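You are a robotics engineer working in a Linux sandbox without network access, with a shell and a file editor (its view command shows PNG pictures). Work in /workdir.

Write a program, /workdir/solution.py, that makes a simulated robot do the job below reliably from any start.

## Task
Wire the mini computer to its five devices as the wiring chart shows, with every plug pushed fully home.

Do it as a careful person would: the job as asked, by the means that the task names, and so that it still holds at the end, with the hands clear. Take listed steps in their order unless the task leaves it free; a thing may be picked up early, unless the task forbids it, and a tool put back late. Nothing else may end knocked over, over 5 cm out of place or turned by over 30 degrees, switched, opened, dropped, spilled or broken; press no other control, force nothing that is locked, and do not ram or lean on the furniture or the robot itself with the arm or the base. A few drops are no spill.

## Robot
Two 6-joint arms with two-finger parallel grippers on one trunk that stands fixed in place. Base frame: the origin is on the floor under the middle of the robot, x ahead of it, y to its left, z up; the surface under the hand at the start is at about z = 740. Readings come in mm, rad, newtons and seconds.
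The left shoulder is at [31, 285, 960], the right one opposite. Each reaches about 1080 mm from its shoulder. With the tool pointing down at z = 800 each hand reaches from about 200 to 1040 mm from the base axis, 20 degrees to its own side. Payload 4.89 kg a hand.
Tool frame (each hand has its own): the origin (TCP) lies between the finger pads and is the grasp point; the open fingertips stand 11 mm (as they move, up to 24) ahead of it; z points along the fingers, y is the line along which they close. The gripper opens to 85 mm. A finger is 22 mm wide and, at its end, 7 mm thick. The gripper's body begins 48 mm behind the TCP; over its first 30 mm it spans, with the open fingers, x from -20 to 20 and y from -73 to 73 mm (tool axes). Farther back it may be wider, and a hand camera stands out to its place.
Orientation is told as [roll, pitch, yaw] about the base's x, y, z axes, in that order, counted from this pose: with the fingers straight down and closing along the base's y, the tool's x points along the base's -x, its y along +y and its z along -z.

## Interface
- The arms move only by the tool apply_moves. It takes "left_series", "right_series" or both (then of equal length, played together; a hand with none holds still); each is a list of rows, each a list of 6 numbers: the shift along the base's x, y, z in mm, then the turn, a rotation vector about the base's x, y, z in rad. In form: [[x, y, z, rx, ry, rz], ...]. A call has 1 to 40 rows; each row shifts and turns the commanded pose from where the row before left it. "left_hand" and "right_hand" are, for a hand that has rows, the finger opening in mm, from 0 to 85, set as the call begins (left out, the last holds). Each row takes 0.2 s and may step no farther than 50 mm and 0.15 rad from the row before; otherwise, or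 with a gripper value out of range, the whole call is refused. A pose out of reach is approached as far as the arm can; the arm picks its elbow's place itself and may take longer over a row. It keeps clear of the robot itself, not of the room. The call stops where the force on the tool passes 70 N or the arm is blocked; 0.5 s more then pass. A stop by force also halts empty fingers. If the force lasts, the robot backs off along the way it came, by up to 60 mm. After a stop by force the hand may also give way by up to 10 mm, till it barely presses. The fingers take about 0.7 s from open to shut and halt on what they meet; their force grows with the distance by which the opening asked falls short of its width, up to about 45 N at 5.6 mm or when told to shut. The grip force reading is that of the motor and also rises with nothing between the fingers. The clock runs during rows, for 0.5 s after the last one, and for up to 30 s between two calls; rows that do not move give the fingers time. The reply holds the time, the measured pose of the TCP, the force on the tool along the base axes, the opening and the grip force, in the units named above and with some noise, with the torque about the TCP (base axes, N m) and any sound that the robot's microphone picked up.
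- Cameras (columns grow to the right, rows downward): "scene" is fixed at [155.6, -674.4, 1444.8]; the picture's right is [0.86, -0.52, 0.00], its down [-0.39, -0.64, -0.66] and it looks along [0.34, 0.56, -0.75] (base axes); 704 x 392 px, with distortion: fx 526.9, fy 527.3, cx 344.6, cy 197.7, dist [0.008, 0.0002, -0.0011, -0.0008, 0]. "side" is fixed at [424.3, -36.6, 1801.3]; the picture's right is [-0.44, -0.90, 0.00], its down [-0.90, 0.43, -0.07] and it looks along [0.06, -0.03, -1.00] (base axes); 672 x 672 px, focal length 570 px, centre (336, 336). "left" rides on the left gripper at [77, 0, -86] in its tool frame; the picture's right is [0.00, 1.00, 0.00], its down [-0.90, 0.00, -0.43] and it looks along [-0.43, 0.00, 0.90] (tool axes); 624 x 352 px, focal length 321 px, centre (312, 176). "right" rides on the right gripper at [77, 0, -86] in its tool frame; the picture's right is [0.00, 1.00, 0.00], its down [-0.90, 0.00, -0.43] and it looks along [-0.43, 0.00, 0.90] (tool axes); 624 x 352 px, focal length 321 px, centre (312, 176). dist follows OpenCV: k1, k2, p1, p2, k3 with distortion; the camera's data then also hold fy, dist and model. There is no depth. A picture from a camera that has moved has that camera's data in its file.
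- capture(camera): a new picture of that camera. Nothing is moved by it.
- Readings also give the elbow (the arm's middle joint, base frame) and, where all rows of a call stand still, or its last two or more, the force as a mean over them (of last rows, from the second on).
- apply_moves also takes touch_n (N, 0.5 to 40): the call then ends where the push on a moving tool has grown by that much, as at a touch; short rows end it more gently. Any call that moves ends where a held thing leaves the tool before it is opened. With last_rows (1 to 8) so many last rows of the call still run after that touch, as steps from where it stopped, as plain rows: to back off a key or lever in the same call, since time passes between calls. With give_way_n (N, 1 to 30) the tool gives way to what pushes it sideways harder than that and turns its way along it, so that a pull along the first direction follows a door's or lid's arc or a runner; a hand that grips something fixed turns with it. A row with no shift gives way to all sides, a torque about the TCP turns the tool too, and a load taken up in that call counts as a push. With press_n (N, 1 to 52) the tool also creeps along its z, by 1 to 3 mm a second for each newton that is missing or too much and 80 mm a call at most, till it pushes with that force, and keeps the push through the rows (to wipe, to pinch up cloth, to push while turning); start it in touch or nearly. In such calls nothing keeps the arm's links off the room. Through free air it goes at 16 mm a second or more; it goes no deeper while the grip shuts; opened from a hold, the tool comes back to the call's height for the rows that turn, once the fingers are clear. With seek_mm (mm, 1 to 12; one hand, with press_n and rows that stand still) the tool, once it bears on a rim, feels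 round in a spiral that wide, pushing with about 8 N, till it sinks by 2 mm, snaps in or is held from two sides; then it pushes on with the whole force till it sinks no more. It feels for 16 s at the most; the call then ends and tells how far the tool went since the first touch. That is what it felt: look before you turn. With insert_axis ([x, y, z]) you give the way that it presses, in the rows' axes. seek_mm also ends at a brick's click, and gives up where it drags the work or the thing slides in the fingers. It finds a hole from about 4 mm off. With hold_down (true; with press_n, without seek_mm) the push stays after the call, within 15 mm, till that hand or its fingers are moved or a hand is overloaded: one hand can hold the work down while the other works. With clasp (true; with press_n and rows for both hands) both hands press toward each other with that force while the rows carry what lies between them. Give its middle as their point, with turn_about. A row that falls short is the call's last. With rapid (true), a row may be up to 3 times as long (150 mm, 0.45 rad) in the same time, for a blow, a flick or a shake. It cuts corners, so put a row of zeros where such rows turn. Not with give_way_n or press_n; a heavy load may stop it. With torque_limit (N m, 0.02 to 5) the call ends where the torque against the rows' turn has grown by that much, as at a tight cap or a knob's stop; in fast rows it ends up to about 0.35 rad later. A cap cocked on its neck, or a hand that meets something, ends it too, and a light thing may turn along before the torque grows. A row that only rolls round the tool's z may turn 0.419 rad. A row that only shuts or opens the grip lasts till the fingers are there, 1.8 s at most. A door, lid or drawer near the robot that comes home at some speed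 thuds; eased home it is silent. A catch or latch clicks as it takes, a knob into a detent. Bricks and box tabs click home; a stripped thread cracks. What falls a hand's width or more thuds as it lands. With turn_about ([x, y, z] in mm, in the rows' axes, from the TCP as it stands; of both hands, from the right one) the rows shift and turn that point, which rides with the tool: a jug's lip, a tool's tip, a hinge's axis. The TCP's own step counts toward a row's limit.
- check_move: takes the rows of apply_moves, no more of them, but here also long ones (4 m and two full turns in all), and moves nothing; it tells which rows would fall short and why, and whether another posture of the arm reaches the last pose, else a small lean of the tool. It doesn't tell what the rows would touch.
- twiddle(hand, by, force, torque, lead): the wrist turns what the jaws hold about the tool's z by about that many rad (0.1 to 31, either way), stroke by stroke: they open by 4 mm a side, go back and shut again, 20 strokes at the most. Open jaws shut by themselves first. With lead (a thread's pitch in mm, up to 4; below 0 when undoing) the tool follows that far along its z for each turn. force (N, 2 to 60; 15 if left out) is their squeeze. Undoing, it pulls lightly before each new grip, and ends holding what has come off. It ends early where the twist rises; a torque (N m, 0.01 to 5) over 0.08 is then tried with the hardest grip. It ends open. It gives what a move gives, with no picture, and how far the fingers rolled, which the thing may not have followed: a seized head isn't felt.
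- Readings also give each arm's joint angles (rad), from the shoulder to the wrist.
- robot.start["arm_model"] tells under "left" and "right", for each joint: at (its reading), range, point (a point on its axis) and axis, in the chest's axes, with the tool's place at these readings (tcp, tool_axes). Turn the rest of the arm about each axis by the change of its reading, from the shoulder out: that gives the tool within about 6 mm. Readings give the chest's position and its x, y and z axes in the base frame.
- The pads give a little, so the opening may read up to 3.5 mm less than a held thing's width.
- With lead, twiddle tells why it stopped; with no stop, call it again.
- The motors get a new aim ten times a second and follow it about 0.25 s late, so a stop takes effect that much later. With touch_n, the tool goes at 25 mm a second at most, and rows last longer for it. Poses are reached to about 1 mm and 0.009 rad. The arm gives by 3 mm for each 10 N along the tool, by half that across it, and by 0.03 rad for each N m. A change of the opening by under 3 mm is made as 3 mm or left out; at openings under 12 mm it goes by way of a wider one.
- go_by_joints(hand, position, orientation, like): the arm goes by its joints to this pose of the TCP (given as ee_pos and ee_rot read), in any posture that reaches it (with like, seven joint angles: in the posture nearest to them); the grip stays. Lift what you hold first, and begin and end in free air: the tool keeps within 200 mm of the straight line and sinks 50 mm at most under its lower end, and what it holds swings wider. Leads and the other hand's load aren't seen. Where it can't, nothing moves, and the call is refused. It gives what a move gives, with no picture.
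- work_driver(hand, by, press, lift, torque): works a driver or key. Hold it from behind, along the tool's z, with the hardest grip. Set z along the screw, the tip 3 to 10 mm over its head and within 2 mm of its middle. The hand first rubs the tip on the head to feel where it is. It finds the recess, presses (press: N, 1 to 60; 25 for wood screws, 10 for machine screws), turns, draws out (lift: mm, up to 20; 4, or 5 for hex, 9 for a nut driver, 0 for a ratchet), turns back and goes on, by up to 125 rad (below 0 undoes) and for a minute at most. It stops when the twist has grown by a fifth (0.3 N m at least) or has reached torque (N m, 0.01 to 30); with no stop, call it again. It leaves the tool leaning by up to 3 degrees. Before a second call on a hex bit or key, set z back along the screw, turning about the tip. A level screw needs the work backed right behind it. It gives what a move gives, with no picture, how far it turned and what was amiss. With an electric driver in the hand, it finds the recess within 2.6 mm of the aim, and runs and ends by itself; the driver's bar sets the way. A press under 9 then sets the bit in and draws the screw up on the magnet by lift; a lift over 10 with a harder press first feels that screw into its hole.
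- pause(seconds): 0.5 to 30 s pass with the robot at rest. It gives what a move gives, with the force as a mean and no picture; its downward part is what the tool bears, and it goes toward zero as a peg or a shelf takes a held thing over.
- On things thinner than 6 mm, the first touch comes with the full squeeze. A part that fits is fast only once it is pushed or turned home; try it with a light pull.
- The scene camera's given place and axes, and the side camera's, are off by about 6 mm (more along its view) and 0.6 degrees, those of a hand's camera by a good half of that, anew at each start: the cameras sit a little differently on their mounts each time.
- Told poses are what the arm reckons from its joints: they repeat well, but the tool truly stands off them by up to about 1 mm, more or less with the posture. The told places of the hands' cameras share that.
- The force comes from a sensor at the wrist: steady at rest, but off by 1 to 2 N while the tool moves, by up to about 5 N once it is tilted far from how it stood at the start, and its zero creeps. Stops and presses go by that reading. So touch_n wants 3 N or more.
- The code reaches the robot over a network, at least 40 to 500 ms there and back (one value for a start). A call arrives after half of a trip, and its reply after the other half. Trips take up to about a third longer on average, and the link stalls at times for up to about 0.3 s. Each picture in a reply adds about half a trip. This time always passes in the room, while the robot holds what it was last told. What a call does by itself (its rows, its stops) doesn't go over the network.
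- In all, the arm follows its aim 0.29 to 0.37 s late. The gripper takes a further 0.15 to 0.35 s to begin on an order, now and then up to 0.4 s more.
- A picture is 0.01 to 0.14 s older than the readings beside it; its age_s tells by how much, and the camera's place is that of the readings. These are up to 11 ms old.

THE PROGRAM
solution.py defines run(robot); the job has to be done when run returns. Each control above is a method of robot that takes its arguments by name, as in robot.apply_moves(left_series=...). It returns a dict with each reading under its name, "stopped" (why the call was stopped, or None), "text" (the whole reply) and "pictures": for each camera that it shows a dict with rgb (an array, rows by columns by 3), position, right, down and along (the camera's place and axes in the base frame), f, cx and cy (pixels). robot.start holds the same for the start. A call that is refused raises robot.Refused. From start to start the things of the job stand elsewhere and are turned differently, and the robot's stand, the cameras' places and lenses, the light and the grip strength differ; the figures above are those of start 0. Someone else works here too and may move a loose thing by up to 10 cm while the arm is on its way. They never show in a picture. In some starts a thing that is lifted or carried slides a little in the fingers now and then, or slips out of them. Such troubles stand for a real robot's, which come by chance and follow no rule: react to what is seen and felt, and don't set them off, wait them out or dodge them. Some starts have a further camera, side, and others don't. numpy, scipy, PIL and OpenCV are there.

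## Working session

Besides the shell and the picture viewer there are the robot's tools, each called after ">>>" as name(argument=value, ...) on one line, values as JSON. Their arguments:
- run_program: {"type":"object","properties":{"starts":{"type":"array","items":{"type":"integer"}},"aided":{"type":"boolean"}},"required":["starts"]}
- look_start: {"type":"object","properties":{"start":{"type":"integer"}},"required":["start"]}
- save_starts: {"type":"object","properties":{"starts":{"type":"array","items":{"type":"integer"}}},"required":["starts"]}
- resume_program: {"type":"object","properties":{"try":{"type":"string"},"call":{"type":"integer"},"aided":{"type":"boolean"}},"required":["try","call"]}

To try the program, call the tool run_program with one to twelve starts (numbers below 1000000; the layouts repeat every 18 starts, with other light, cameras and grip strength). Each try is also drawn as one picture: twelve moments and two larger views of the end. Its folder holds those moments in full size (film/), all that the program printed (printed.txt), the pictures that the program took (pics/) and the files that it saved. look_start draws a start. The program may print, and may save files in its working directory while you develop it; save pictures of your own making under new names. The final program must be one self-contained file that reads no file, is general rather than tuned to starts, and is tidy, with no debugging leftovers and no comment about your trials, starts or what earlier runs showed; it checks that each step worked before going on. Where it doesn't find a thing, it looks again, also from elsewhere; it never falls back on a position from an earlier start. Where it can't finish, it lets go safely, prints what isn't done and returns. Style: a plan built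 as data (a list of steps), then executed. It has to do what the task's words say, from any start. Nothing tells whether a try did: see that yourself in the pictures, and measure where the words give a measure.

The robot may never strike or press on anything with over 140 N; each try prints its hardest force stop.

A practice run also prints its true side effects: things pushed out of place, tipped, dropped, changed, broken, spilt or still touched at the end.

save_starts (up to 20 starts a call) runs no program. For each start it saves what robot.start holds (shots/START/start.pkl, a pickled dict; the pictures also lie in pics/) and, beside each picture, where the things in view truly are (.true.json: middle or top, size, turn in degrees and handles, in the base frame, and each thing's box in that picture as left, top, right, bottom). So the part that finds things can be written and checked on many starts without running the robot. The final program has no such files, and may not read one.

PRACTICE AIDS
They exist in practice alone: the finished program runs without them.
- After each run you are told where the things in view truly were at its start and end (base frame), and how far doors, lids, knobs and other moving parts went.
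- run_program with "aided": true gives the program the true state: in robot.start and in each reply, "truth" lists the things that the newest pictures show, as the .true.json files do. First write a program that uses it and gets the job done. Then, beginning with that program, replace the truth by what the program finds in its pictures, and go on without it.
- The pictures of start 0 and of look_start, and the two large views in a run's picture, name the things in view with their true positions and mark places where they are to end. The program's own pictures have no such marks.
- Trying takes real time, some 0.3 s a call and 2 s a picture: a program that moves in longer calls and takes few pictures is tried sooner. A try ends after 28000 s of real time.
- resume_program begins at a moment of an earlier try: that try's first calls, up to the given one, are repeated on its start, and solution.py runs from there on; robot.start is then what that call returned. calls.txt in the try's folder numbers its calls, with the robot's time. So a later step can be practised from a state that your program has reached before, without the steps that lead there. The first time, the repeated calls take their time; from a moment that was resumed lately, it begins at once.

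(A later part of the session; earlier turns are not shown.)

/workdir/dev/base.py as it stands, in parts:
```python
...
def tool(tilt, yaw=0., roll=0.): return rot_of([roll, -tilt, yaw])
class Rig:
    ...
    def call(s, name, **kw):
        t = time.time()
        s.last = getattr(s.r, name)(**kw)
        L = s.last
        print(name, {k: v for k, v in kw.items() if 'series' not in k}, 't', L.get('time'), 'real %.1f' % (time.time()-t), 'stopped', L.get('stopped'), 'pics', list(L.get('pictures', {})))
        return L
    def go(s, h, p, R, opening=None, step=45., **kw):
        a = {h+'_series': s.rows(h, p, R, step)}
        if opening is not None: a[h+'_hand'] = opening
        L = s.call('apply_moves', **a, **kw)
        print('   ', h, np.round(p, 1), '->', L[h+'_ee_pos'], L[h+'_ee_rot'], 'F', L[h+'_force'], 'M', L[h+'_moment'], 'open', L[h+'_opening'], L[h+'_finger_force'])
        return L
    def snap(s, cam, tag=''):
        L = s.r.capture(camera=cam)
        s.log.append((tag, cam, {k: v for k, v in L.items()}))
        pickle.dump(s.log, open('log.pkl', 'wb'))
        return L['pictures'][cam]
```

>>> run_program(starts=[0], aided=true)

```text
start 0: the program ran to its end; ended at 37 s after 30 calls; force stops 0; side effects: none; picture: runs/002_start0/film.png
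truly, at the start (base frame, mm): blue network lead middle [402.0, 221.0, 743.0]; blue network plug middle [520.0, 285.0, 746.0], turned -80.0 degrees; blue network plug middle [535.0, 202.0, 746.0], turned -80.0 degrees; black power lead middle [449.0, 122.0, 743.0]; black power plug middle [580.0, 143.0, 746.0], turned -99.0 degrees; black power plug middle [566.0, 60.0, 746.0], turned -99.0 degrees; white disk lead middle [472.0, -12.0, 742.0]; white disk plug middle [604.0, -3.0, 745.0], turned -104.0 degrees; white disk plug middle [583.0, -84.0, 745.0], turned -104.0 degrees; red screen lead middle [412.0, -125.0, 743.0]; red screen plug middle [540.0, -155.0, 746.0], turned -122.0 degrees; red screen plug middle [496.0, -227.0, 746.0], turned -122.0 degrees; green sound lead middle [388.0, -420.0, 742.0]; green sound plug middle [474.0, -317.0, 745.0], turned -58.0 degrees; green sound plug middle [519.0, -388.0, 745.0], turned -58.0 degrees; wiring chart middle [914.0, -60.0, 943.0], turned -90.0 degrees
truly, at the end (base frame, mm): blue network lead middle [402.0, 221.0, 743.0]; blue network plug middle [520.0, 285.0, 746.0], turned -80.0 degrees; blue network plug middle [535.0, 202.0, 746.0], turned -80.0 degrees; black power lead middle [449.0, 122.0, 743.0]; black power plug middle [580.0, 143.0, 746.0], turned -99.0 degrees; black power plug middle [566.0, 60.0, 746.0], turned -99.0 degrees; white disk lead middle [472.0, -12.0, 742.0]; white disk plug middle [604.0, -3.0, 745.0], turned -104.0 degrees; white disk plug middle [583.0, -84.0, 745.0], turned -104.0 degrees; red screen lead middle [412.0, -125.0, 743.0]; red screen plug middle [540.0, -155.0, 746.0], turned -122.0 degrees; red screen plug middle [496.0, -227.0, 746.0], turned -122.0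 degrees; green sound lead middle [388.0, -420.0, 742.0]; green sound plug middle [474.0, -317.0, 745.0], turned -58.0 degrees; green sound plug middle [519.0, -388.0, 745.0], turned -58.0 degrees; wiring chart middle [914.0, -60.0, 943.0], turned -90.0 degrees
-450 1000] -> [499.3, -449.3, 1001.0] [0.002, -0.527, 0.002] F [0.8, -1.0, 0.2] M [0.14, 0.1, 0.09] open 85.2 0.1
apply_moves {} t 5.7 real 1.0 stopped None pics []
    left [560 230 860] -> [559.8, 229.9, 859.7] [0.007, -0.613, -0.005] F [1.0, 0.2, 2.1] M [-0.06, 0.26, 0.0] open 85.2 0.2
apply_moves {} t 7.9 real 1.0 stopped None pics []
    left [640 230 810] -> [640.2, 229.5, 810.5] [-0.003, -0.609, 0.002] F [0.8, 0.0, 2.5] M [-0.01, 0.26, 0.01] open 85.2 0.1
apply_moves {} t 10.3 real 1.1 stopped None pics []
    left [560 100 860] -> [559.7, 99.9, 859.5] [-0.001, -0.615, 0.002] F [1.3, 0.3, 1.8] M [-0.06, 0.29, -0.03] open 85.2 0.1
apply_moves {} t 12.7 real 1.2 stopped None pics []
    left [640 100 810] -> [640.2, 100.9, 810.2] [-0.002, -0.611, 0.002] F [0.5, 0.4, 1.8] M [-0.06, 0.2, -0.02] open 85.2 0.1
apply_moves {} t 15.3 real 1.4 stopped None pics []
    left [560 -60 860] -> [560.1, -61.1, 860.7] [0.0, -0.611, 0.002] F [1.2, 0.1, 1.9] M [-0.03, 0.27, -0.01] open 85.2 0.0
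apply_moves {} t 17.5 real 1.0 stopped None pics []
    left [640 -60 810] -> [639.8, -59.5, 809.8] [0.003, -0.605, -0.007] F [-0.6, -0.5, 1.8] M [-0.02, 0.18, 0.07] open 85.2 0.0
apply_moves {} t 21.1 real 1.8 stopped None pics []
    left [ 500  300 1000] -> [499.7, 300.5, 999.9] [-0.002, -0.533, 0.0] F [1.2, -0.4, 1.3] M [0.05, 0.2, 0.05] open 85.2 0.1
apply_moves {} t 23.0 real 1.1 stopped None pics []
    right [ 560 -430  860] -> [559.8, -429.8, 859.4] [-0.005, -0.609, 0.004] F [0.2, -1.3, 0.0] M [0.14, -0.01, 0.12] open 85.2 0.1
apply_moves {} t 25.1 real 1.2 stopped None pics []
    right [ 640 -430  810] -> [640.4, -430.9, 810.4] [0.005, -0.607, -0.003] F [0.5, -1.3, 0.1] M [0.14, 0.05, 0.11] open 85.2 0.0
apply_moves {} t 27.5 real 1.2 stopped None pics []
    right [ 560 -300  860] -> [559.3, -299.7, 860.0] [0.0, -0.618, -0.003] F [0.5, -1.4, -0.4] M [0.18, 0.01, 0.13] open 85.2 0.2
apply_moves {} t 29.7 real 1.1 stopped None pics []
    right [ 640 -300  810] -> [640.0, -300.0, 809.8] [0.0, -0.609, -0.004] F [-1.4, -1.2, 0.9] M [0.09, -0.01, 0.03] open 85.2 0.7
apply_moves {} t 32.5 real 1.3 stopped None pics []
    right [560 -60 860] -> [560.7, -59.9, 860.5] [-0.005, -0.613, 0.005] F [1.1, -1.9, 0.1] M [0.24, 0.11, 0.17] open 85.2 0.0
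apply_moves {} t 34.7 real 1.1 stopped None pics []
    right [640 -60 810] -> [639.6, -59.8, 809.6] [0.003, -0.611, 0.0] F [0.4, -0.8, 0.3] M [0.08, 0.06, 0.07] open 85.2 0.0
taken
['stopped', 'text', 'taken', 'truth', 'pictures']
```

```bash
cd /workdir; ls -R runs/002_start0 | head -80; head -40 runs/002_start0/printed.txt; cat runs/002_start0/calls.txt | cut -c1-200 | head -20
```

```text
runs/002_start0:
calls.txt
film
film.png
log.pkl
pics
printed.txt
solution.py

runs/002_start0/film:
00_0s.png
01_6s.png
02_6s.png
03_11s.png
04_18s.png
05_23s.png
06_23s.png
07_30s.png
08_35s.png
09_36s.png
10_36s.png
11_37s.png

runs/002_start0/pics:
000_left.json
000_left.png
000_right.json
000_right.png
000_scene.json
000_scene.png
000_side.json
000_side.png
005_left.json
005_left.png
007_left.json
007_left.png
009_left.json
009_left.png
012_left.json
012_left.png
014_left.json
014_left.png
017_left.json
017_left.png
021_right.json
021_right.png
023_right.json
023_right.png
025_right.json
025_right.png
028_right.json
028_right.png
030_right.json
030_right.png
032_right.json
032_right.png
034_side.json
034_side.png
035_scene.json
035_scene.png
036_right.json
036_right.png
apply_moves {} t 2.0 real 1.2 stopped None pics []
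    left [ 500  300 1000] -> [499.8, 300.0, 999.8] [-0.002, -0.524, 0.003] F [1.1, -0.1, 1.4] M [0.01, 0.21, 0.01] open 85.2 0.0
time: 2.0
left_ee_pos: [499.8, 300.0, 999.8]
left_ee_rot: [-0.002, -0.524, 0.003]
left_force: [1.1, -0.1, 1.4]
left_moment: [0.01, 0.21, 0.01]
left_opening: 85.2
left_finger_force: 0.0
left_joint angles: [-0.044, -0.244, 0.0, 2.388, 2.667, 1.55, -0.035]
left_elbow: [-41.9, 409.0, 1372.0]
right_ee_pos: [592.2, -407.5, 1053.3]
right_ee_rot: [0.0, 0.0, 0.0]
right_force: [0.1, 0.0, 0.0]
right_moment: [0.0, 0.02, -0.02]
right_opening: 85.2
right_finger_force: 0.0
right_joint angles: [-0.23, 0.079, 0.0, 1.719, 1.798, 1.571, -0.232]
right_elbow: [94.3, -421.2, 1384.0]
left joints allow a turn about the tool's z of: [2.967, -2.967]
chest position: [-0.1, 0.1, 960.1]
chest axes: [[1.0, 0.0001, 0.0], [-0.0001, 1.0, 0.0], [0.0, 0.0, 1.0]]
['stopped', 'text', 'time', 'left_ee_pos', 'left_ee_rot', 'left_force', 'left_moment', 'left_opening', 'left_finger_force', 'left_joint angles', 'left_elbow', 'right_ee_pos', 'right_ee_rot', 'right_force', 'right_moment', 'right_opening', 'right_finger_force', 'right_joint angles', 'right_elbow', "left joints allow a turn about the tool's z of", 'chest position', 'chest axes', 'truth', 'pictures']
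apply_moves {} t 3.9 real 1.0 stopped None pics []
    right [ 500 -450 1000] -> [499.3, -449.3, 1001.0] [0.002, -0.527, 0.002] F [0.8, -1.0, 0.2] M [0.14, 0.1, 0.09] open 85.2 0.1
apply_moves {} t 5.7 real 1.0 stopped None pics []
    left [560 230 860] -> [559.8, 229.9, 859.7] [0.007, -0.613, -0.005] F [1.0, 0.2, 2.1] M [-0.06, 0.26, 0.0] open 85.2 0.2
apply_moves {} t 7.9 real 1.0 stopped None pics []
    left [640 230 810] -> [640.2, 229.5, 810.5] [-0.003, -0.609, 0.002] F [0.8, 0.0, 2.5] M [-0.01, 0.26, 0.01] open 85.2 0.1
apply_moves {} t 10.3 real 1.1 stopped None pics []
    left [560 100 860] -> [559.7, 99.9, 859.5] [-0.001, -0.615, 0.002] F [1.3, 0.3, 1.8] M [-0.06, 0.29, -0.03] open 85.2 0.1
apply_moves {} t 12.7 real 1.2 stopped None pics []
    left [640 100 810] -> [640.2, 100.9, 810.2] [-0.002, -0.611, 0.002] F [0.5, 0.4, 1.8] M [-0.06, 0.2, -0.02] open 85.2 0.1
apply_moves {} t 15.3 real 1.4 stopped None pics []
    left [560 -60 860] -> [560.1, -61.1, 860.7] [0.0, -0.611, 0.002] F [1.2, 0.1, 1.9] M [-0.03, 0.27, -0.01] open 85.2 0.0
apply_moves {} t 17.5 real 1.0 stopped None pics []
    left [640 -60 810] -> [639.8, -59.5, 809.8] [0.003, -0.605, -0.007] F [-0.6, -0.5, 1.8] M [-0.02, 0.18, 0.07] open 85.2 0.0
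apply_moves {} t 21.1 real 1.8 stopped None pics []
    left [ 500  300 1000] -> [499.7, 300.5, 999.9] [-0.002, -0.533, 0.0] F [1.2, -0.4, 1.3] M [0.05, 0.2, 0.05] open 85.2 0.1
apply_moves {} t 23.0 real 1.1 stopped None pics []
1 2.0 s apply_moves
2 3.9 s apply_moves
3 5.7 s apply_moves
4 6.1 s capture
5 7.9 s apply_moves
6 8.3 s capture
7 10.3 s apply_moves
8 10.7 s capture
9 12.7 s apply_moves
10 13.1 s capture
11 15.3 s apply_moves
12 15.7 s capture
13 17.5 s apply_moves
14 18.0 s capture
15 21.1 s apply_moves
16 23.0 s apply_moves
17 23.4 s capture
18 25.1 s apply_moves
19 25.5 s capture
20 27.5 s apply_moves
```

```bash
cd /workdir; cat > dev/mont.py <<'EOF'
import sys, cv2, numpy as np
def mont(ims, cols, out, scale=1.0):
    h=max(i.shape[0] for i in ims); w=max(i.shape[1] for i in ims)
    rows=(len(ims)+cols-1)//cols
    M=np.zeros((rows*h,cols*w,3),np.uint8)
    for k,i in enumerate(ims):
        M[k//cols*h:k//cols*h+i.shape[0],k%cols*w:k%cols*w+i.shape[1]]=i
    if scale!=1: M=cv2.resize(M,None,fx=scale,fy=scale,interpolation=cv2.INTER_CUBIC if scale>1 else cv2.INTER_AREA)
    cv2.imwrite(out,M)
if __name__=='__main__':
    out,cols,scale=sys.argv[1],int(sys.argv[2]),float(sys.argv[3])
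    ims=[]
    for f in sys.argv[4:]:
        i=cv2.imread(f); cv2.putText(i,f.split('/')[-1][:-4],(3,12),0,0.4,(0,255,255),1); ims.append(i)
    mont(ims,cols,out,scale)
EOF
P=runs/002_start0/pics; python3 dev/mont.py tmp/m.png 3 1 $P/0{05,09,14,07,12,17}_left.png $P/0{21,25,30,23,28,32}_right.png
```

```text
(no output)
```

View /workdir/tmp/m.png

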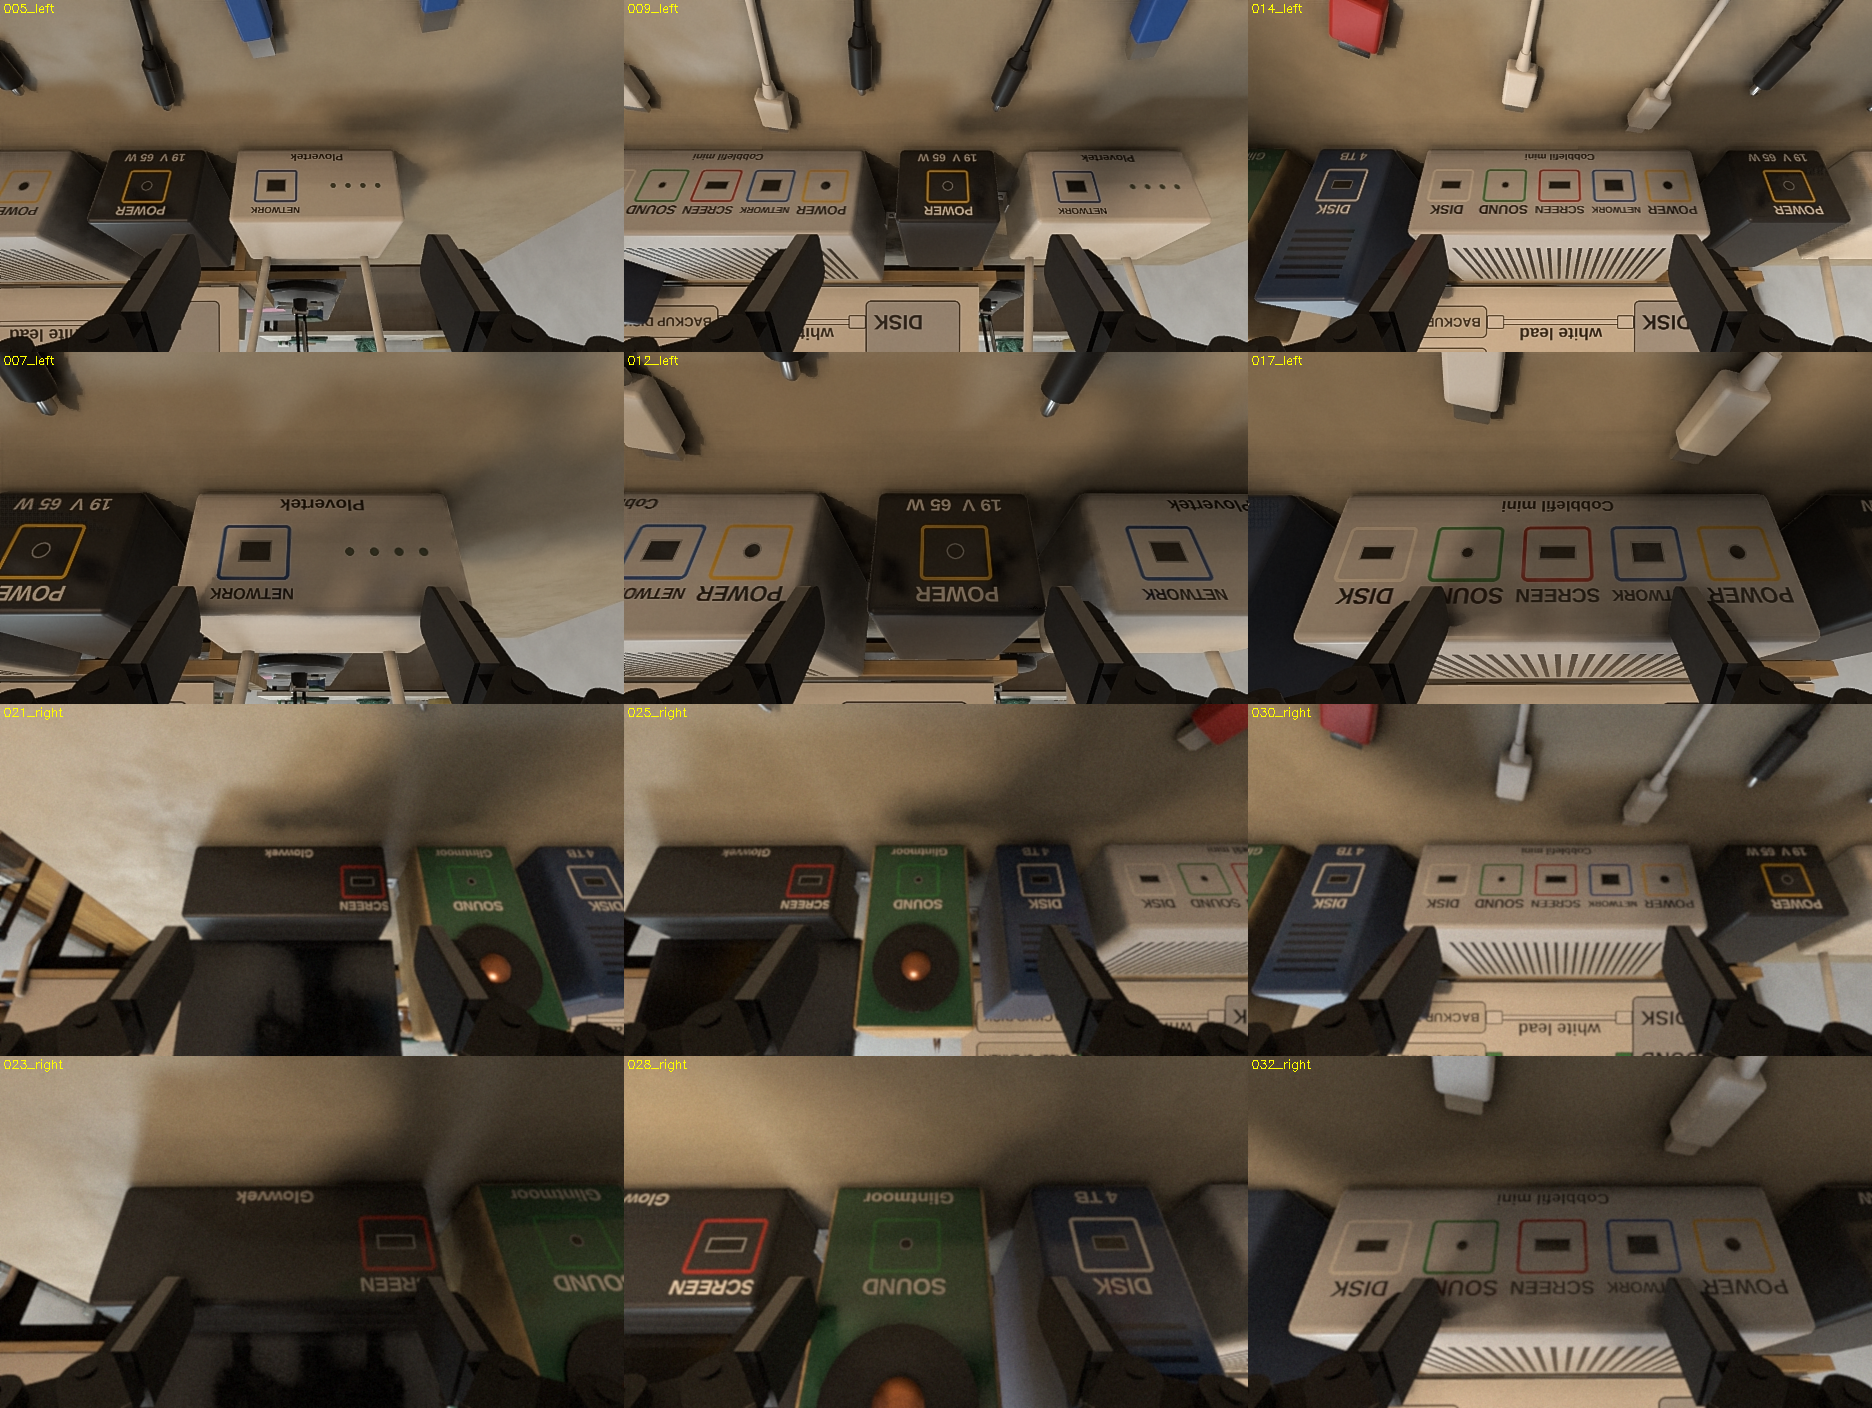

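```bash
cd /workdir; cat > dev/cam.py <<'EOF'
import json, cv2, numpy as np
def load(path):
    d=json.load(open(path+'.json')); d['rgb']=cv2.imread(path+'.png')[:,:,::-1].copy()
    for k in ('position','right','down','along'): d[k]=np.array(d[k])
    return d
def proj(c,P):
    Q=(np.asarray(P)-c['position']); z=Q@c['along']
    return np.stack([c['cx']+c['f']*(Q@c['right'])/z, c['cy']+c['f']*(Q@c['down'])/z],-1)
def ray(c,u,v):
    return c['along']+c['right']*(u-c['cx'])/c['f']+c['down']*(v-c['cy'])/c['f']
def rect(c,x,y0,y1,z0,z1,s=4):
    Y,Z=np.meshgrid(np.arange(y0,y1,-1/s),np.arange(z1,z0,-1/s))
    uv=proj(c,np.stack([np.full_like(Y,x),Y,Z],-1)).astype(np.float32)-0.5
    return cv2.remap(c['rgb'],uv[...,0],uv[...,1],cv2.INTER_CUBIC)
def tri(obs):
    A=np.zeros((3,3));b=np.zeros(3)
    for c,u,v in obs:
        r=ray(c,u,v);r/=np.linalg.norm(r);M=np.eye(3)-np.outer(r,r);A+=M;b+=M@c['position']
    return np.linalg.solve(A,b)
EOF
cat > tmp/a.py <<'EOF'
import sys; sys.path.insert(0,'dev')
from cam import *; from mont import mont
P='runs/002_start0/pics/'
c={n:load(P+n) for n in ['005_left','009_left','014_left','007_left','012_left','017_left','021_right','025_right','030_right','023_right','028_right','032_right']}
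print(tri([(c['009_left'],825.5-624,185.5),(c['014_left'],1667.5-1248,185),(c['012_left'],752-624,550.5-352),(c['017_left'],1737-1248,552-352)]))
print(tri([(c['005_left'],276,185.5),(c['009_left'],1076-624,186),(c['007_left'],255,551-352),(c['012_left'],1166-624,552-352)]))
EOF
python3 tmp/a.py
```

```text
[657.01896246  18.88534919 774.55197028]
[658.29526393 203.98143649 774.03282977]
```

```bash
cd /workdir; cat > tmp/a.py <<'EOF'
import sys; sys.path.insert(0,'dev')
from cam import *; from mont import mont
P='runs/002_start0/pics/'
c={n:load(P+n) for n in ['005_left','009_left','014_left','007_left','012_left','017_left','021_right','025_right','030_right','023_right','028_right','032_right']}
ims=[]
for n,y in [('007_left',300),('012_left',220),('017_left',60),('032_right',60),('028_right',-160),('023_right',-300)]:
    r=rect(c[n],657.5,y,y-240,735,815,4)[:,:,::-1].copy()
    for yy in range(y,y-240,-20):
        cv2.putText(r,str(yy),((y-yy)*4,318),0,0.35,(0,255,255),1); cv2.line(r,((y-yy)*4,300),((y-yy)*4,310),(0,255,255),1)
    for zz in range(740,815,10):
        cv2.putText(r,str(zz),(6,(815-zz)*4),0,0.35,(0,255,255),1); cv2.line(r,(0,(815-zz)*4),(6,(815-zz)*4),(0,255,255),1)
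    ims.append(r)
mont(ims,2,'tmp/m.png')
EOF
python3 tmp/a.py
```

```text
(no output)
```

View /workdir/tmp/m.png

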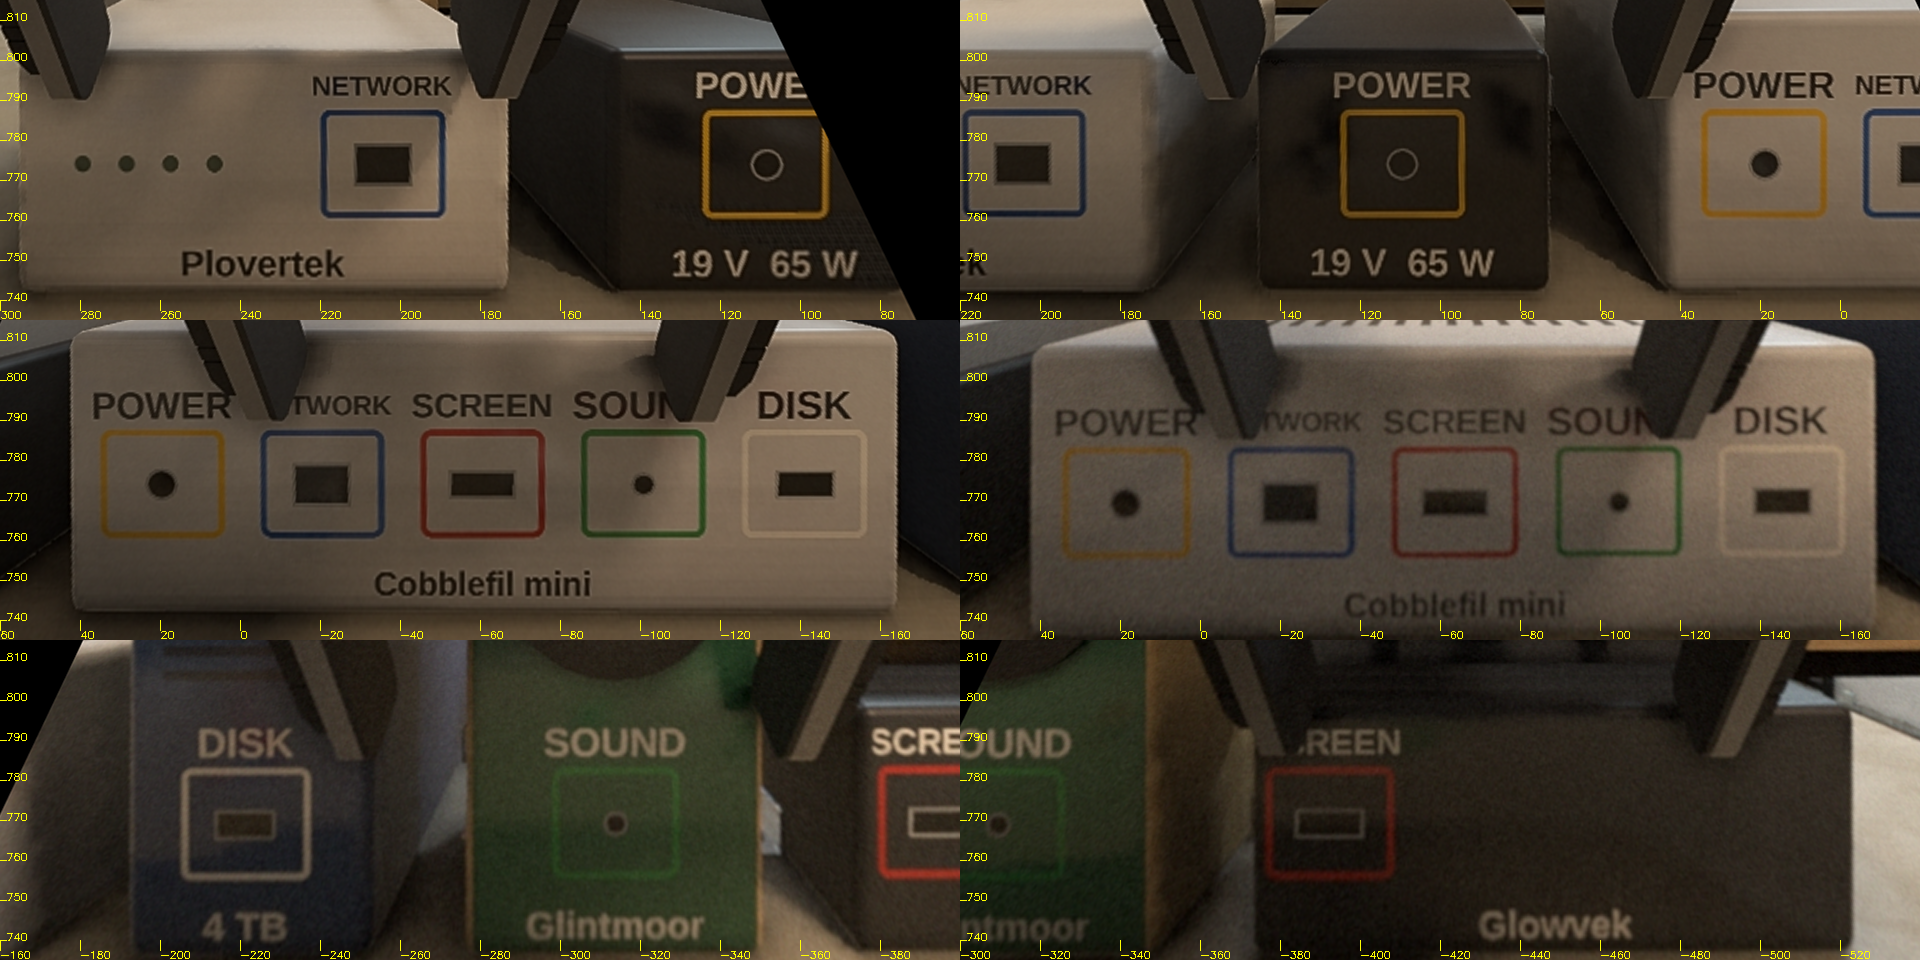

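```bash
cd /workdir; cat dev/base.py > solution.py; cat >> solution.py <<'EOF'
def run(robot):
    g = Rig(robot)
    D = np.radians
    g.go('right', [500, -550, 1000], tool(D(0)))
    g.go('left', [500, 200, 950], tool(0))
    for (x,y,yaw) in [(535,202,10),(580,143,-9),(583,-84,-14),(540,-155,-32),(474,-317,32)][:4]:
        a=D(yaw); d=np.array([np.cos(a),np.sin(a),0])
        p=np.array([x,y,746.])
        g.go('left', p+d*45+[0,0,45], tool(D(0),a)); g.snap('left')
        g.go('left', p+d*75+[0,0,90], tool(D(-20),a)); g.snap('left')
    # side views
    for (x,y,yaw) in [(540,-155,-32),(583,-84,-14),(580,143,-9),(535,202,10)]:
        a=D(yaw-90); d=np.array([np.cos(a),np.sin(a),0])
        p=np.array([x-20,y,746.])
        g.go('left', p+[-30,0,120], tool(D(0),a))
        g.go('left', p-d*0+[0,0,40], tool(D(25),a)); g.snap('left')
        g.go('left', p+[-30,0,120], tool(D(0),a))
    g.go('left', [500, 300, 950], tool(0))
    x,y,yaw=474,-317,32
    a=D(yaw); d=np.array([np.cos(a),np.sin(a),0])
    p=np.array([x,y,746.])
    g.go('right', p+d*45+[0,0,45], tool(D(0),a)); g.snap('right')
    g.go('right', p+d*75+[0,0,90], tool(D(-20),a)); g.snap('right')
    for op in (60,40,30,20,12,0):
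        g.go('right', p+[0,0,90], tool(D(25),a), op); g.call('pause',seconds=1); g.snap('right'); 
EOF
```

```text
(no output)
```

>>> run_program(starts=[0], aided=true)

```text
start 0: the program ran to its end; ended at 81 s after 57 calls; force stops 9, the hardest at 128 N; side effects: none; picture: runs/003_start0/film.png
truly, at the start (base frame, mm): blue network lead middle [402.0, 221.0, 743.0]; blue network plug middle [520.0, 285.0, 746.0], turned -80.0 degrees; blue network plug middle [535.0, 202.0, 746.0], turned -80.0 degrees; black power lead middle [449.0, 122.0, 743.0]; black power plug middle [580.0, 143.0, 746.0], turned -99.0 degrees; black power plug middle [566.0, 60.0, 746.0], turned -99.0 degrees; white disk lead middle [472.0, -12.0, 742.0]; white disk plug middle [604.0, -3.0, 745.0], turned -104.0 degrees; white disk plug middle [583.0, -84.0, 745.0], turned -104.0 degrees; red screen lead middle [412.0, -125.0, 743.0]; red screen plug middle [540.0, -155.0, 746.0], turned -122.0 degrees; red screen plug middle [496.0, -227.0, 746.0], turned -122.0 degrees; green sound lead middle [388.0, -420.0, 742.0]; green sound plug middle [474.0, -317.0, 745.0], turned -58.0 degrees; green sound plug middle [519.0, -388.0, 745.0], turned -58.0 degrees; wiring chart middle [914.0, -60.0, 943.0], turned -90.0 degrees
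truly, at the end (base frame, mm): blue network lead middle [402.0, 221.0, 743.0]; blue network plug middle [520.0, 285.0, 746.0], turned -80.0 degrees; blue network plug middle [535.0, 202.0, 746.0], turned -80.0 degrees; black power lead middle [449.0, 122.0, 743.0]; black power plug middle [580.0, 143.0, 746.0], turned -99.0 degrees; black power plug middle [566.0, 60.0, 746.0], turned -99.0 degrees; white disk lead middle [472.0, -12.0, 742.0]; white disk plug middle [604.0, -3.0, 745.0], turned -104.0 degrees; white disk plug middle [583.0, -84.0, 745.0], turned -104.0 degrees; red screen lead middle [412.0, -125.0, 743.0]; red screen plug middle [540.0, -155.0, 746.0], turned -122.0 degrees; red screen plug middle [496.0, -227.0, 746.0], turned -122.0 degrees; green sound lead middle [388.0, -420.0, 742.0]; green sound plug middle [474.0, -317.0, 745.0], turned -58.0 degrees; green sound plug middle [519.0, -388.0, 745.0], turned -58.0 degrees
0.02, 0.01] open 85.2 0.0
apply_moves {} t 43.8 real 1.1 stopped None pics []
    left [515. 202. 786.] -> [515.9, 202.4, 786.1] [-0.002, -0.429, -1.398] F [-0.4, 1.4, 0.5] M [-0.14, -0.08, 0.02] open 85.2 0.0
apply_moves {} t 46.1 real 1.2 stopped None pics []
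    left [485. 202. 866.] -> [485.3, 201.2, 866.6] [0.007, -0.005, -1.393] F [-0.1, 0.3, 0.1] M [-0.06, 0.0, -0.01] open 85.2 0.0
apply_moves {} t 49.1 real 2.1 stopped None pics []
    left [500 300 950] -> [499.6, 300.7, 948.8] [-0.002, 0.003, 0.002] F [-0.2, -0.3, 0.1] M [0.02, -0.04, -0.01] open 85.2 0.1
apply_moves {} t 51.8 real 1.7 stopped None pics []
    right [ 512.2 -293.2  791. ] -> [511.5, -292.9, 791.4] [-0.002, -0.001, 0.56] F [0.5, -0.5, 0.0] M [0.08, 0.06, -0.01] open 85.2 0.1
apply_moves {} t 53.9 real 1.0 stopped None pics []
    right [ 537.6 -277.3  836. ] -> [537.6, -277.0, 835.8] [-0.002, 0.347, 0.557] F [-0.1, 0.2, -1.2] M [-0.06, 0.03, -0.01] open 85.2 0.0
apply_moves {'right_hand': 60} t 56.7 real 1.4 stopped None pics []
    right [ 474. -317.  836.] -> [474.5, -317.7, 836.1] [0.0, -0.436, 0.559] F [1.4, 0.0, 0.3] M [-0.01, 0.19, 0.05] open 60.5 0.0
pause {'seconds': 1} t 58.6 real 1.0 stopped None pics []
apply_moves {'right_hand': 40} t 61.1 real 1.1 stopped None pics []
    right [ 474. -317.  836.] -> [474.0, -317.3, 835.8] [0.002, -0.434, 0.559] F [1.2, -0.4, 0.6] M [0.03, 0.18, 0.06] open 40.3 0.0
pause {'seconds': 1} t 63.0 real 1.0 stopped None pics []
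apply_moves {'right_hand': 30} t 65.4 real 1.2 stopped None pics []
    right [ 474. -317.  836.] -> [474.0, -317.3, 835.8] [0.002, -0.434, 0.559] F [1.1, -0.4, 0.1] M [0.04, 0.14, 0.06] open 30.5 0.1
pause {'seconds': 1} t 67.3 real 1.2 stopped None pics []
apply_moves {'right_hand': 20} t 69.8 real 1.1 stopped None pics []
    right [ 474. -317.  836.] -> [474.4, -316.5, 836.8] [0.002, -0.434, 0.559] F [1.0, -0.1, 0.2] M [0.0, 0.13, 0.03] open 20.4 0.0
pause {'seconds': 1} t 71.7 real 1.2 stopped None pics []
apply_moves {'right_hand': 12} t 74.1 real 1.3 stopped None pics []
    right [ 474. -317.  836.] -> [473.9, -317.2, 835.9] [-0.007, -0.438, 0.562] F [0.7, -0.4, 0.4] M [0.03, 0.1, 0.04] open 12.5 0.1
pause {'seconds': 1} t 76.0 real 1.2 stopped None pics []
apply_moves {'right_hand': 0} t 78.5 real 1.2 stopped None pics []
    right [ 474. -317.  836.] -> [474.3, -316.4, 835.9] [0.005, -0.44, 0.55] F [0.6, -0.7, 0.2] M [0.07, 0.07, 0.05] open 0.0 33.3
pause {'seconds': 1} t 80.4 real 1.3 stopped None pics []
```

```bash
cd /workdir; grep -A1 -v "stopped None" runs/003_start0/printed.txt | cut -c1-220 | head -70; P=runs/003_start0/pics; ls $P | grep png | tr '\n' ' '; python3 dev/mont.py tmp/m.png 3 1 $(ls $P/*left.png | tail -n +2) $(ls $P/*right.png | tail -n +2 | head -3)
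```

```text
    right [ 500 -550 1000] -> [499.5, -549.7, 1000.0] [0.003, -0.002, 0.0] F [0.3, 0.1, 0.0] M [-0.01, 0.07, -0.01] open 85.2 0.1
apply_moves {} t 3.7 real 1.2 stopped None pics []
    left [500 200 950] -> [500.4, 199.6, 950.3] [-0.002, -0.002, 0.0] F [0.0, 0.0, 0.9] M [0.0, -0.02, 0.0] open 85.2 0.0
apply_moves {} t 5.6 real 1.1 stopped None pics []
    left [579.3 209.8 791. ] -> [578.9, 210.1, 790.8] [0.007, 0.004, 0.171] F [0.0, 0.3, -0.4] M [-0.06, -0.01, 0.01] open 85.2 0.1
apply_moves {} t 7.8 real 1.0 stopped None pics []
    left [608.9 215.  836. ] -> [609.2, 215.2, 836.2] [-0.003, 0.348, 0.176] F [-1.2, 0.3, -0.9] M [-0.06, -0.12, 0.03] open 85.2 0.2
apply_moves {} t 10.3 real 1.2 stopped None pics []
    left [624.4 136.  791. ] -> [623.5, 135.5, 791.3] [-0.002, 0.0, -0.157] F [0.0, 0.5, 0.6] M [-0.09, 0.01, -0.01] open 85.2 0.1
apply_moves {} t 12.5 real 1.1 stopped None pics []
    left [654.1 131.3 836. ] -> [654.7, 131.1, 835.9] [0.0, 0.349, -0.157] F [-0.6, 0.1, -1.1] M [-0.03, -0.01, 0.02] open 85.2 0.0
apply_moves {} t 15.4 real 1.6 stopped stopped in row 6 (left hand): the force on the tool passed its limit at 86 N (the readings are from after the stop); the commanded pose is now the measured one pics []
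    left [626.7 -94.9 791. ] -> [639.9, 4.7, 809.0] [0.04, 0.126, -0.178] F [0.7, 6.0, 0.5] M [-0.02, -0.02, 0.08] open 85.2 0.4
apply_moves {} t 17.7 real 1.2 stopped stopped in row 3 (left hand): the force on the tool passed its limit at 109 N (the readings are from after the stop); the commanded pose is now the measured one pics []
    left [ 655.8 -102.1  836. ] -> [641.5, 4.5, 809.7] [0.065, 0.222, -0.141] F [0.3, 4.7, 0.4] M [0.09, 0.04, 0.08] open 85.2 0.5
apply_moves {} t 19.9 real 1.2 stopped stopped in row 3 (left hand): the force on the tool passed its limit at 87 N (the readings are from after the stop); the commanded pose is now the measured one pics []
    left [ 578.2 -178.8  791. ] -> [639.5, 5.0, 809.5] [0.075, 0.19, -0.177] F [-0.7, 5.4, 0.0] M [0.03, 0.02, 0.14] open 85.2 0.2
apply_moves {} t 21.9 real 1.1 stopped stopped in row 3 (left hand): the force on the tool passed its limit at 83 N (the readings are from after the stop); the commanded pose is now the measured one pics []
    left [ 603.6 -194.7  836. ] -> [639.0, 5.3, 808.8] [0.101, 0.22, -0.183] F [1.3, 5.4, 0.1] M [-0.01, 0.03, 0.07] open 85.2 0.1
apply_moves {} t 24.1 real 1.1 stopped stopped in row 4 (left hand): the force on the tool passed its limit at 114 N (the readings are from after the stop); the commanded pose is now the measured one pics []
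    left [ 490. -155.  866.] -> [631.1, 9.9, 809.9] [0.075, 0.218, -0.394] F [3.8, 7.0, -0.6] M [-0.03, 0.04, 0.06] open 85.7 0.5
apply_moves {} t 25.6 real 0.9 stopped stopped in row 4 (left hand): the force on the tool passed its limit at 108 N (the readings are from after the stop); the commanded pose is now the measured one pics []
    left [ 520. -155.  786.] -> [625.9, 14.2, 810.5] [0.049, 0.16, -0.548] F [-0.5, 3.0, 1.3] M [-0.02, -0.08, 0.09] open 85.2 0.3
apply_moves {} t 27.7 real 1.0 stopped stopped in row 3 (left hand): the force on the tool passed its limit at 127 N (the readings are from after the stop); the commanded pose is now the measured one pics []
    left [ 490. -155.  866.] -> [621.5, 18.9, 811.4] [0.03, 0.163, -0.684] F [4.5, 8.0, -0.9] M [-0.03, 0.05, 0.17] open 85.7 0.3
apply_moves {} t 29.5 real 1.4 stopped stopped in row 4 (left hand): the force on the tool passed its limit at 128 N (the readings are from after the stop); the commanded pose is now the measured one pics []
    left [533. -84. 866.] -> [616.9, 25.2, 812.0] [0.017, 0.162, -0.857] F [3.9, 3.6, -0.4] M [0.11, 0.04, 0.07] open 85.7 0.4
apply_moves {} t 31.0 real 1.1 stopped stopped in row 4 (left hand): the force on the tool passed its limit at 120 N (the readings are from after the stop); the commanded pose is now the measured one pics []
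    left [563. -84. 786.] -> [610.4, 28.1, 811.5] [0.004, 0.058, -0.988] F [-4.6, -1.3, 0.1] M [0.01, -0.02, 0.03] open 84.7 0.1
apply_moves {} t 33.9 real 1.4 stopped None pics []
    left [533. -84. 866.] -> [535.8, -82.0, 866.5] [-0.003, 0.004, -1.855] F [0.1, 0.3, -0.3] M [-0.05, 0.02, 0.0] open 85.2 0.1
apply_moves {} t 36.1 real 1.7 stopped None pics []
    left [530. 143. 866.] -> [529.8, 143.2, 865.7] [0.002, -0.005, -1.733] F [-0.1, 0.1, -0.2] M [-0.01, -0.04, 0.02] open 85.2 0.1
apply_moves {} t 37.9 real 1.3 stopped None pics []
    left [560. 143. 786.] -> [560.2, 142.6, 786.9] [-0.004, -0.431, -1.728] F [-1.0, 1.7, 0.2] M [-0.22, -0.15, 0.06] open 85.2 0.1
apply_moves {} t 40.4 real 1.4 stopped None pics []
    left [530. 143. 866.] -> [529.8, 142.8, 865.8] [0.002, -0.003, -1.724] F [0.1, 0.4, -0.3] M [-0.08, 0.01, -0.01] open 85.2 0.1
apply_moves {} t 42.0 real 1.2 stopped None pics []
    left [485. 202. 866.] -> [484.4, 202.4, 865.9] [-0.004, -0.004, -1.4] F [0.1, 0.0, -0.1] M [0.01, 0.02, 0.01] open 85.2 0.0
apply_moves {} t 43.8 real 1.1 stopped None pics []
    left [515. 202. 786.] -> [515.9, 202.4, 786.1] [-0.002, -0.429, -1.398] F [-0.4, 1.4, 0.5] M [-0.14, -0.08, 0.02] open 85.2 0.0
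apply_moves {} t 46.1 real 1.2 stopped None pics []
    left [485. 202. 866.] -> [485.3, 201.2, 866.6] [0.007, -0.005, -1.393] F [-0.1, 0.3, 0.1] M [-0.06, 0.0, -0.01] open 85.2 0.0
apply_moves {} t 49.1 real 2.1 stopped None pics []
    left [500 300 950] -> [499.6, 300.7, 948.8] [-0.002, 0.003, 0.002] F [-0.2, -0.3, 0.1] M [0.02, -0.04, -0.01] open 85.2 0.1
apply_moves {} t 51.8 real 1.7 stopped None pics []
    right [ 512.2 -293.2  791. ] -> [511.5, -292.9, 791.4] [-0.002, -0.001, 0.56] F [0.5, -0.5, 0.0] M [0.08, 0.06, -0.01] open 85.2 0.1
apply_moves {} t 53.9 real 1.0 stopped None pics []
    right [ 537.6 -277.3  836. ] -> [537.6, -277.0, 835.8] [-0.002, 0.347, 0.557] F [-0.1, 0.2, -1.2] M [-0.06, 0.03, -0.01] open 85.2 0.0
apply_moves {'right_hand': 60} t 56.7 real 1.4 stopped None pics []
    right [ 474. -317.  836.] -> [474.5, -317.7, 836.1] [0.0, -0.436, 0.559] F [1.4, 0.0, 0.3] M [-0.01, 0.19, 0.05] open 60.5 0.0
pause {'seconds': 1} t 58.6 real 1.0 stopped None pics []
--
    right [ 474. -317.  836.] -> [474.0, -317.3, 835.8] [0.002, -0.434, 0.559] F [1.2, -0.4, 0.6] M [0.03, 0.18, 0.06] open 40.3 0.0
pause {'seconds': 1} t 63.0 real 1.0 stopped None pics []
--
    right [ 474. -317.  836.] -> [474.0, -317.3, 835.8] [0.002, -0.434, 0.559] F [1.1, -0.4, 0.1] M [0.04, 0.14, 0.06] open 30.5 0.1
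pause {'seconds': 1} t 67.3 real 1.2 stopped None pics []
--
    right [ 474. -317.  836.] -> [474.4, -316.5, 836.8] [0.002, -0.434, 0.559] F [1.0, -0.1, 0.2] M [0.0, 0.13, 0.03] open 20.4 0.0
pause {'seconds': 1} t 71.7 real 1.2 stopped None pics []
--
    right [ 474. -317.  836.] -> [473.9, -317.2, 835.9] [-0.007, -0.438, 0.562] F [0.7, -0.4, 0.4] M [0.03, 0.1, 0.04] open 12.5 0.1
pause {'seconds': 1} t 76.0 real 1.2 stopped None pics []
--
    right [ 474. -317.  836.] -> [474.3, -316.4, 835.9] [0.005, -0.44, 0.55] F [0.6, -0.7, 0.2] M [0.07, 0.07, 0.05] open 0.0 33.3
pause {'seconds': 1} t 80.4 real 1.3 stopped None pics []
000_left.png 000_right.png 000_scene.png 000_side.png 005_left.png 007_left.png 009_left.png 012_left.png 014_left.png 017_left.png 019_left.png 022_left.png 025_left.png 030_left.png 035_left.png 040_left.png 046_right.png 048_right.png 052_right.png 055_right.png 059_right.png 063_right.png 066_right.png 070_right.png 
```

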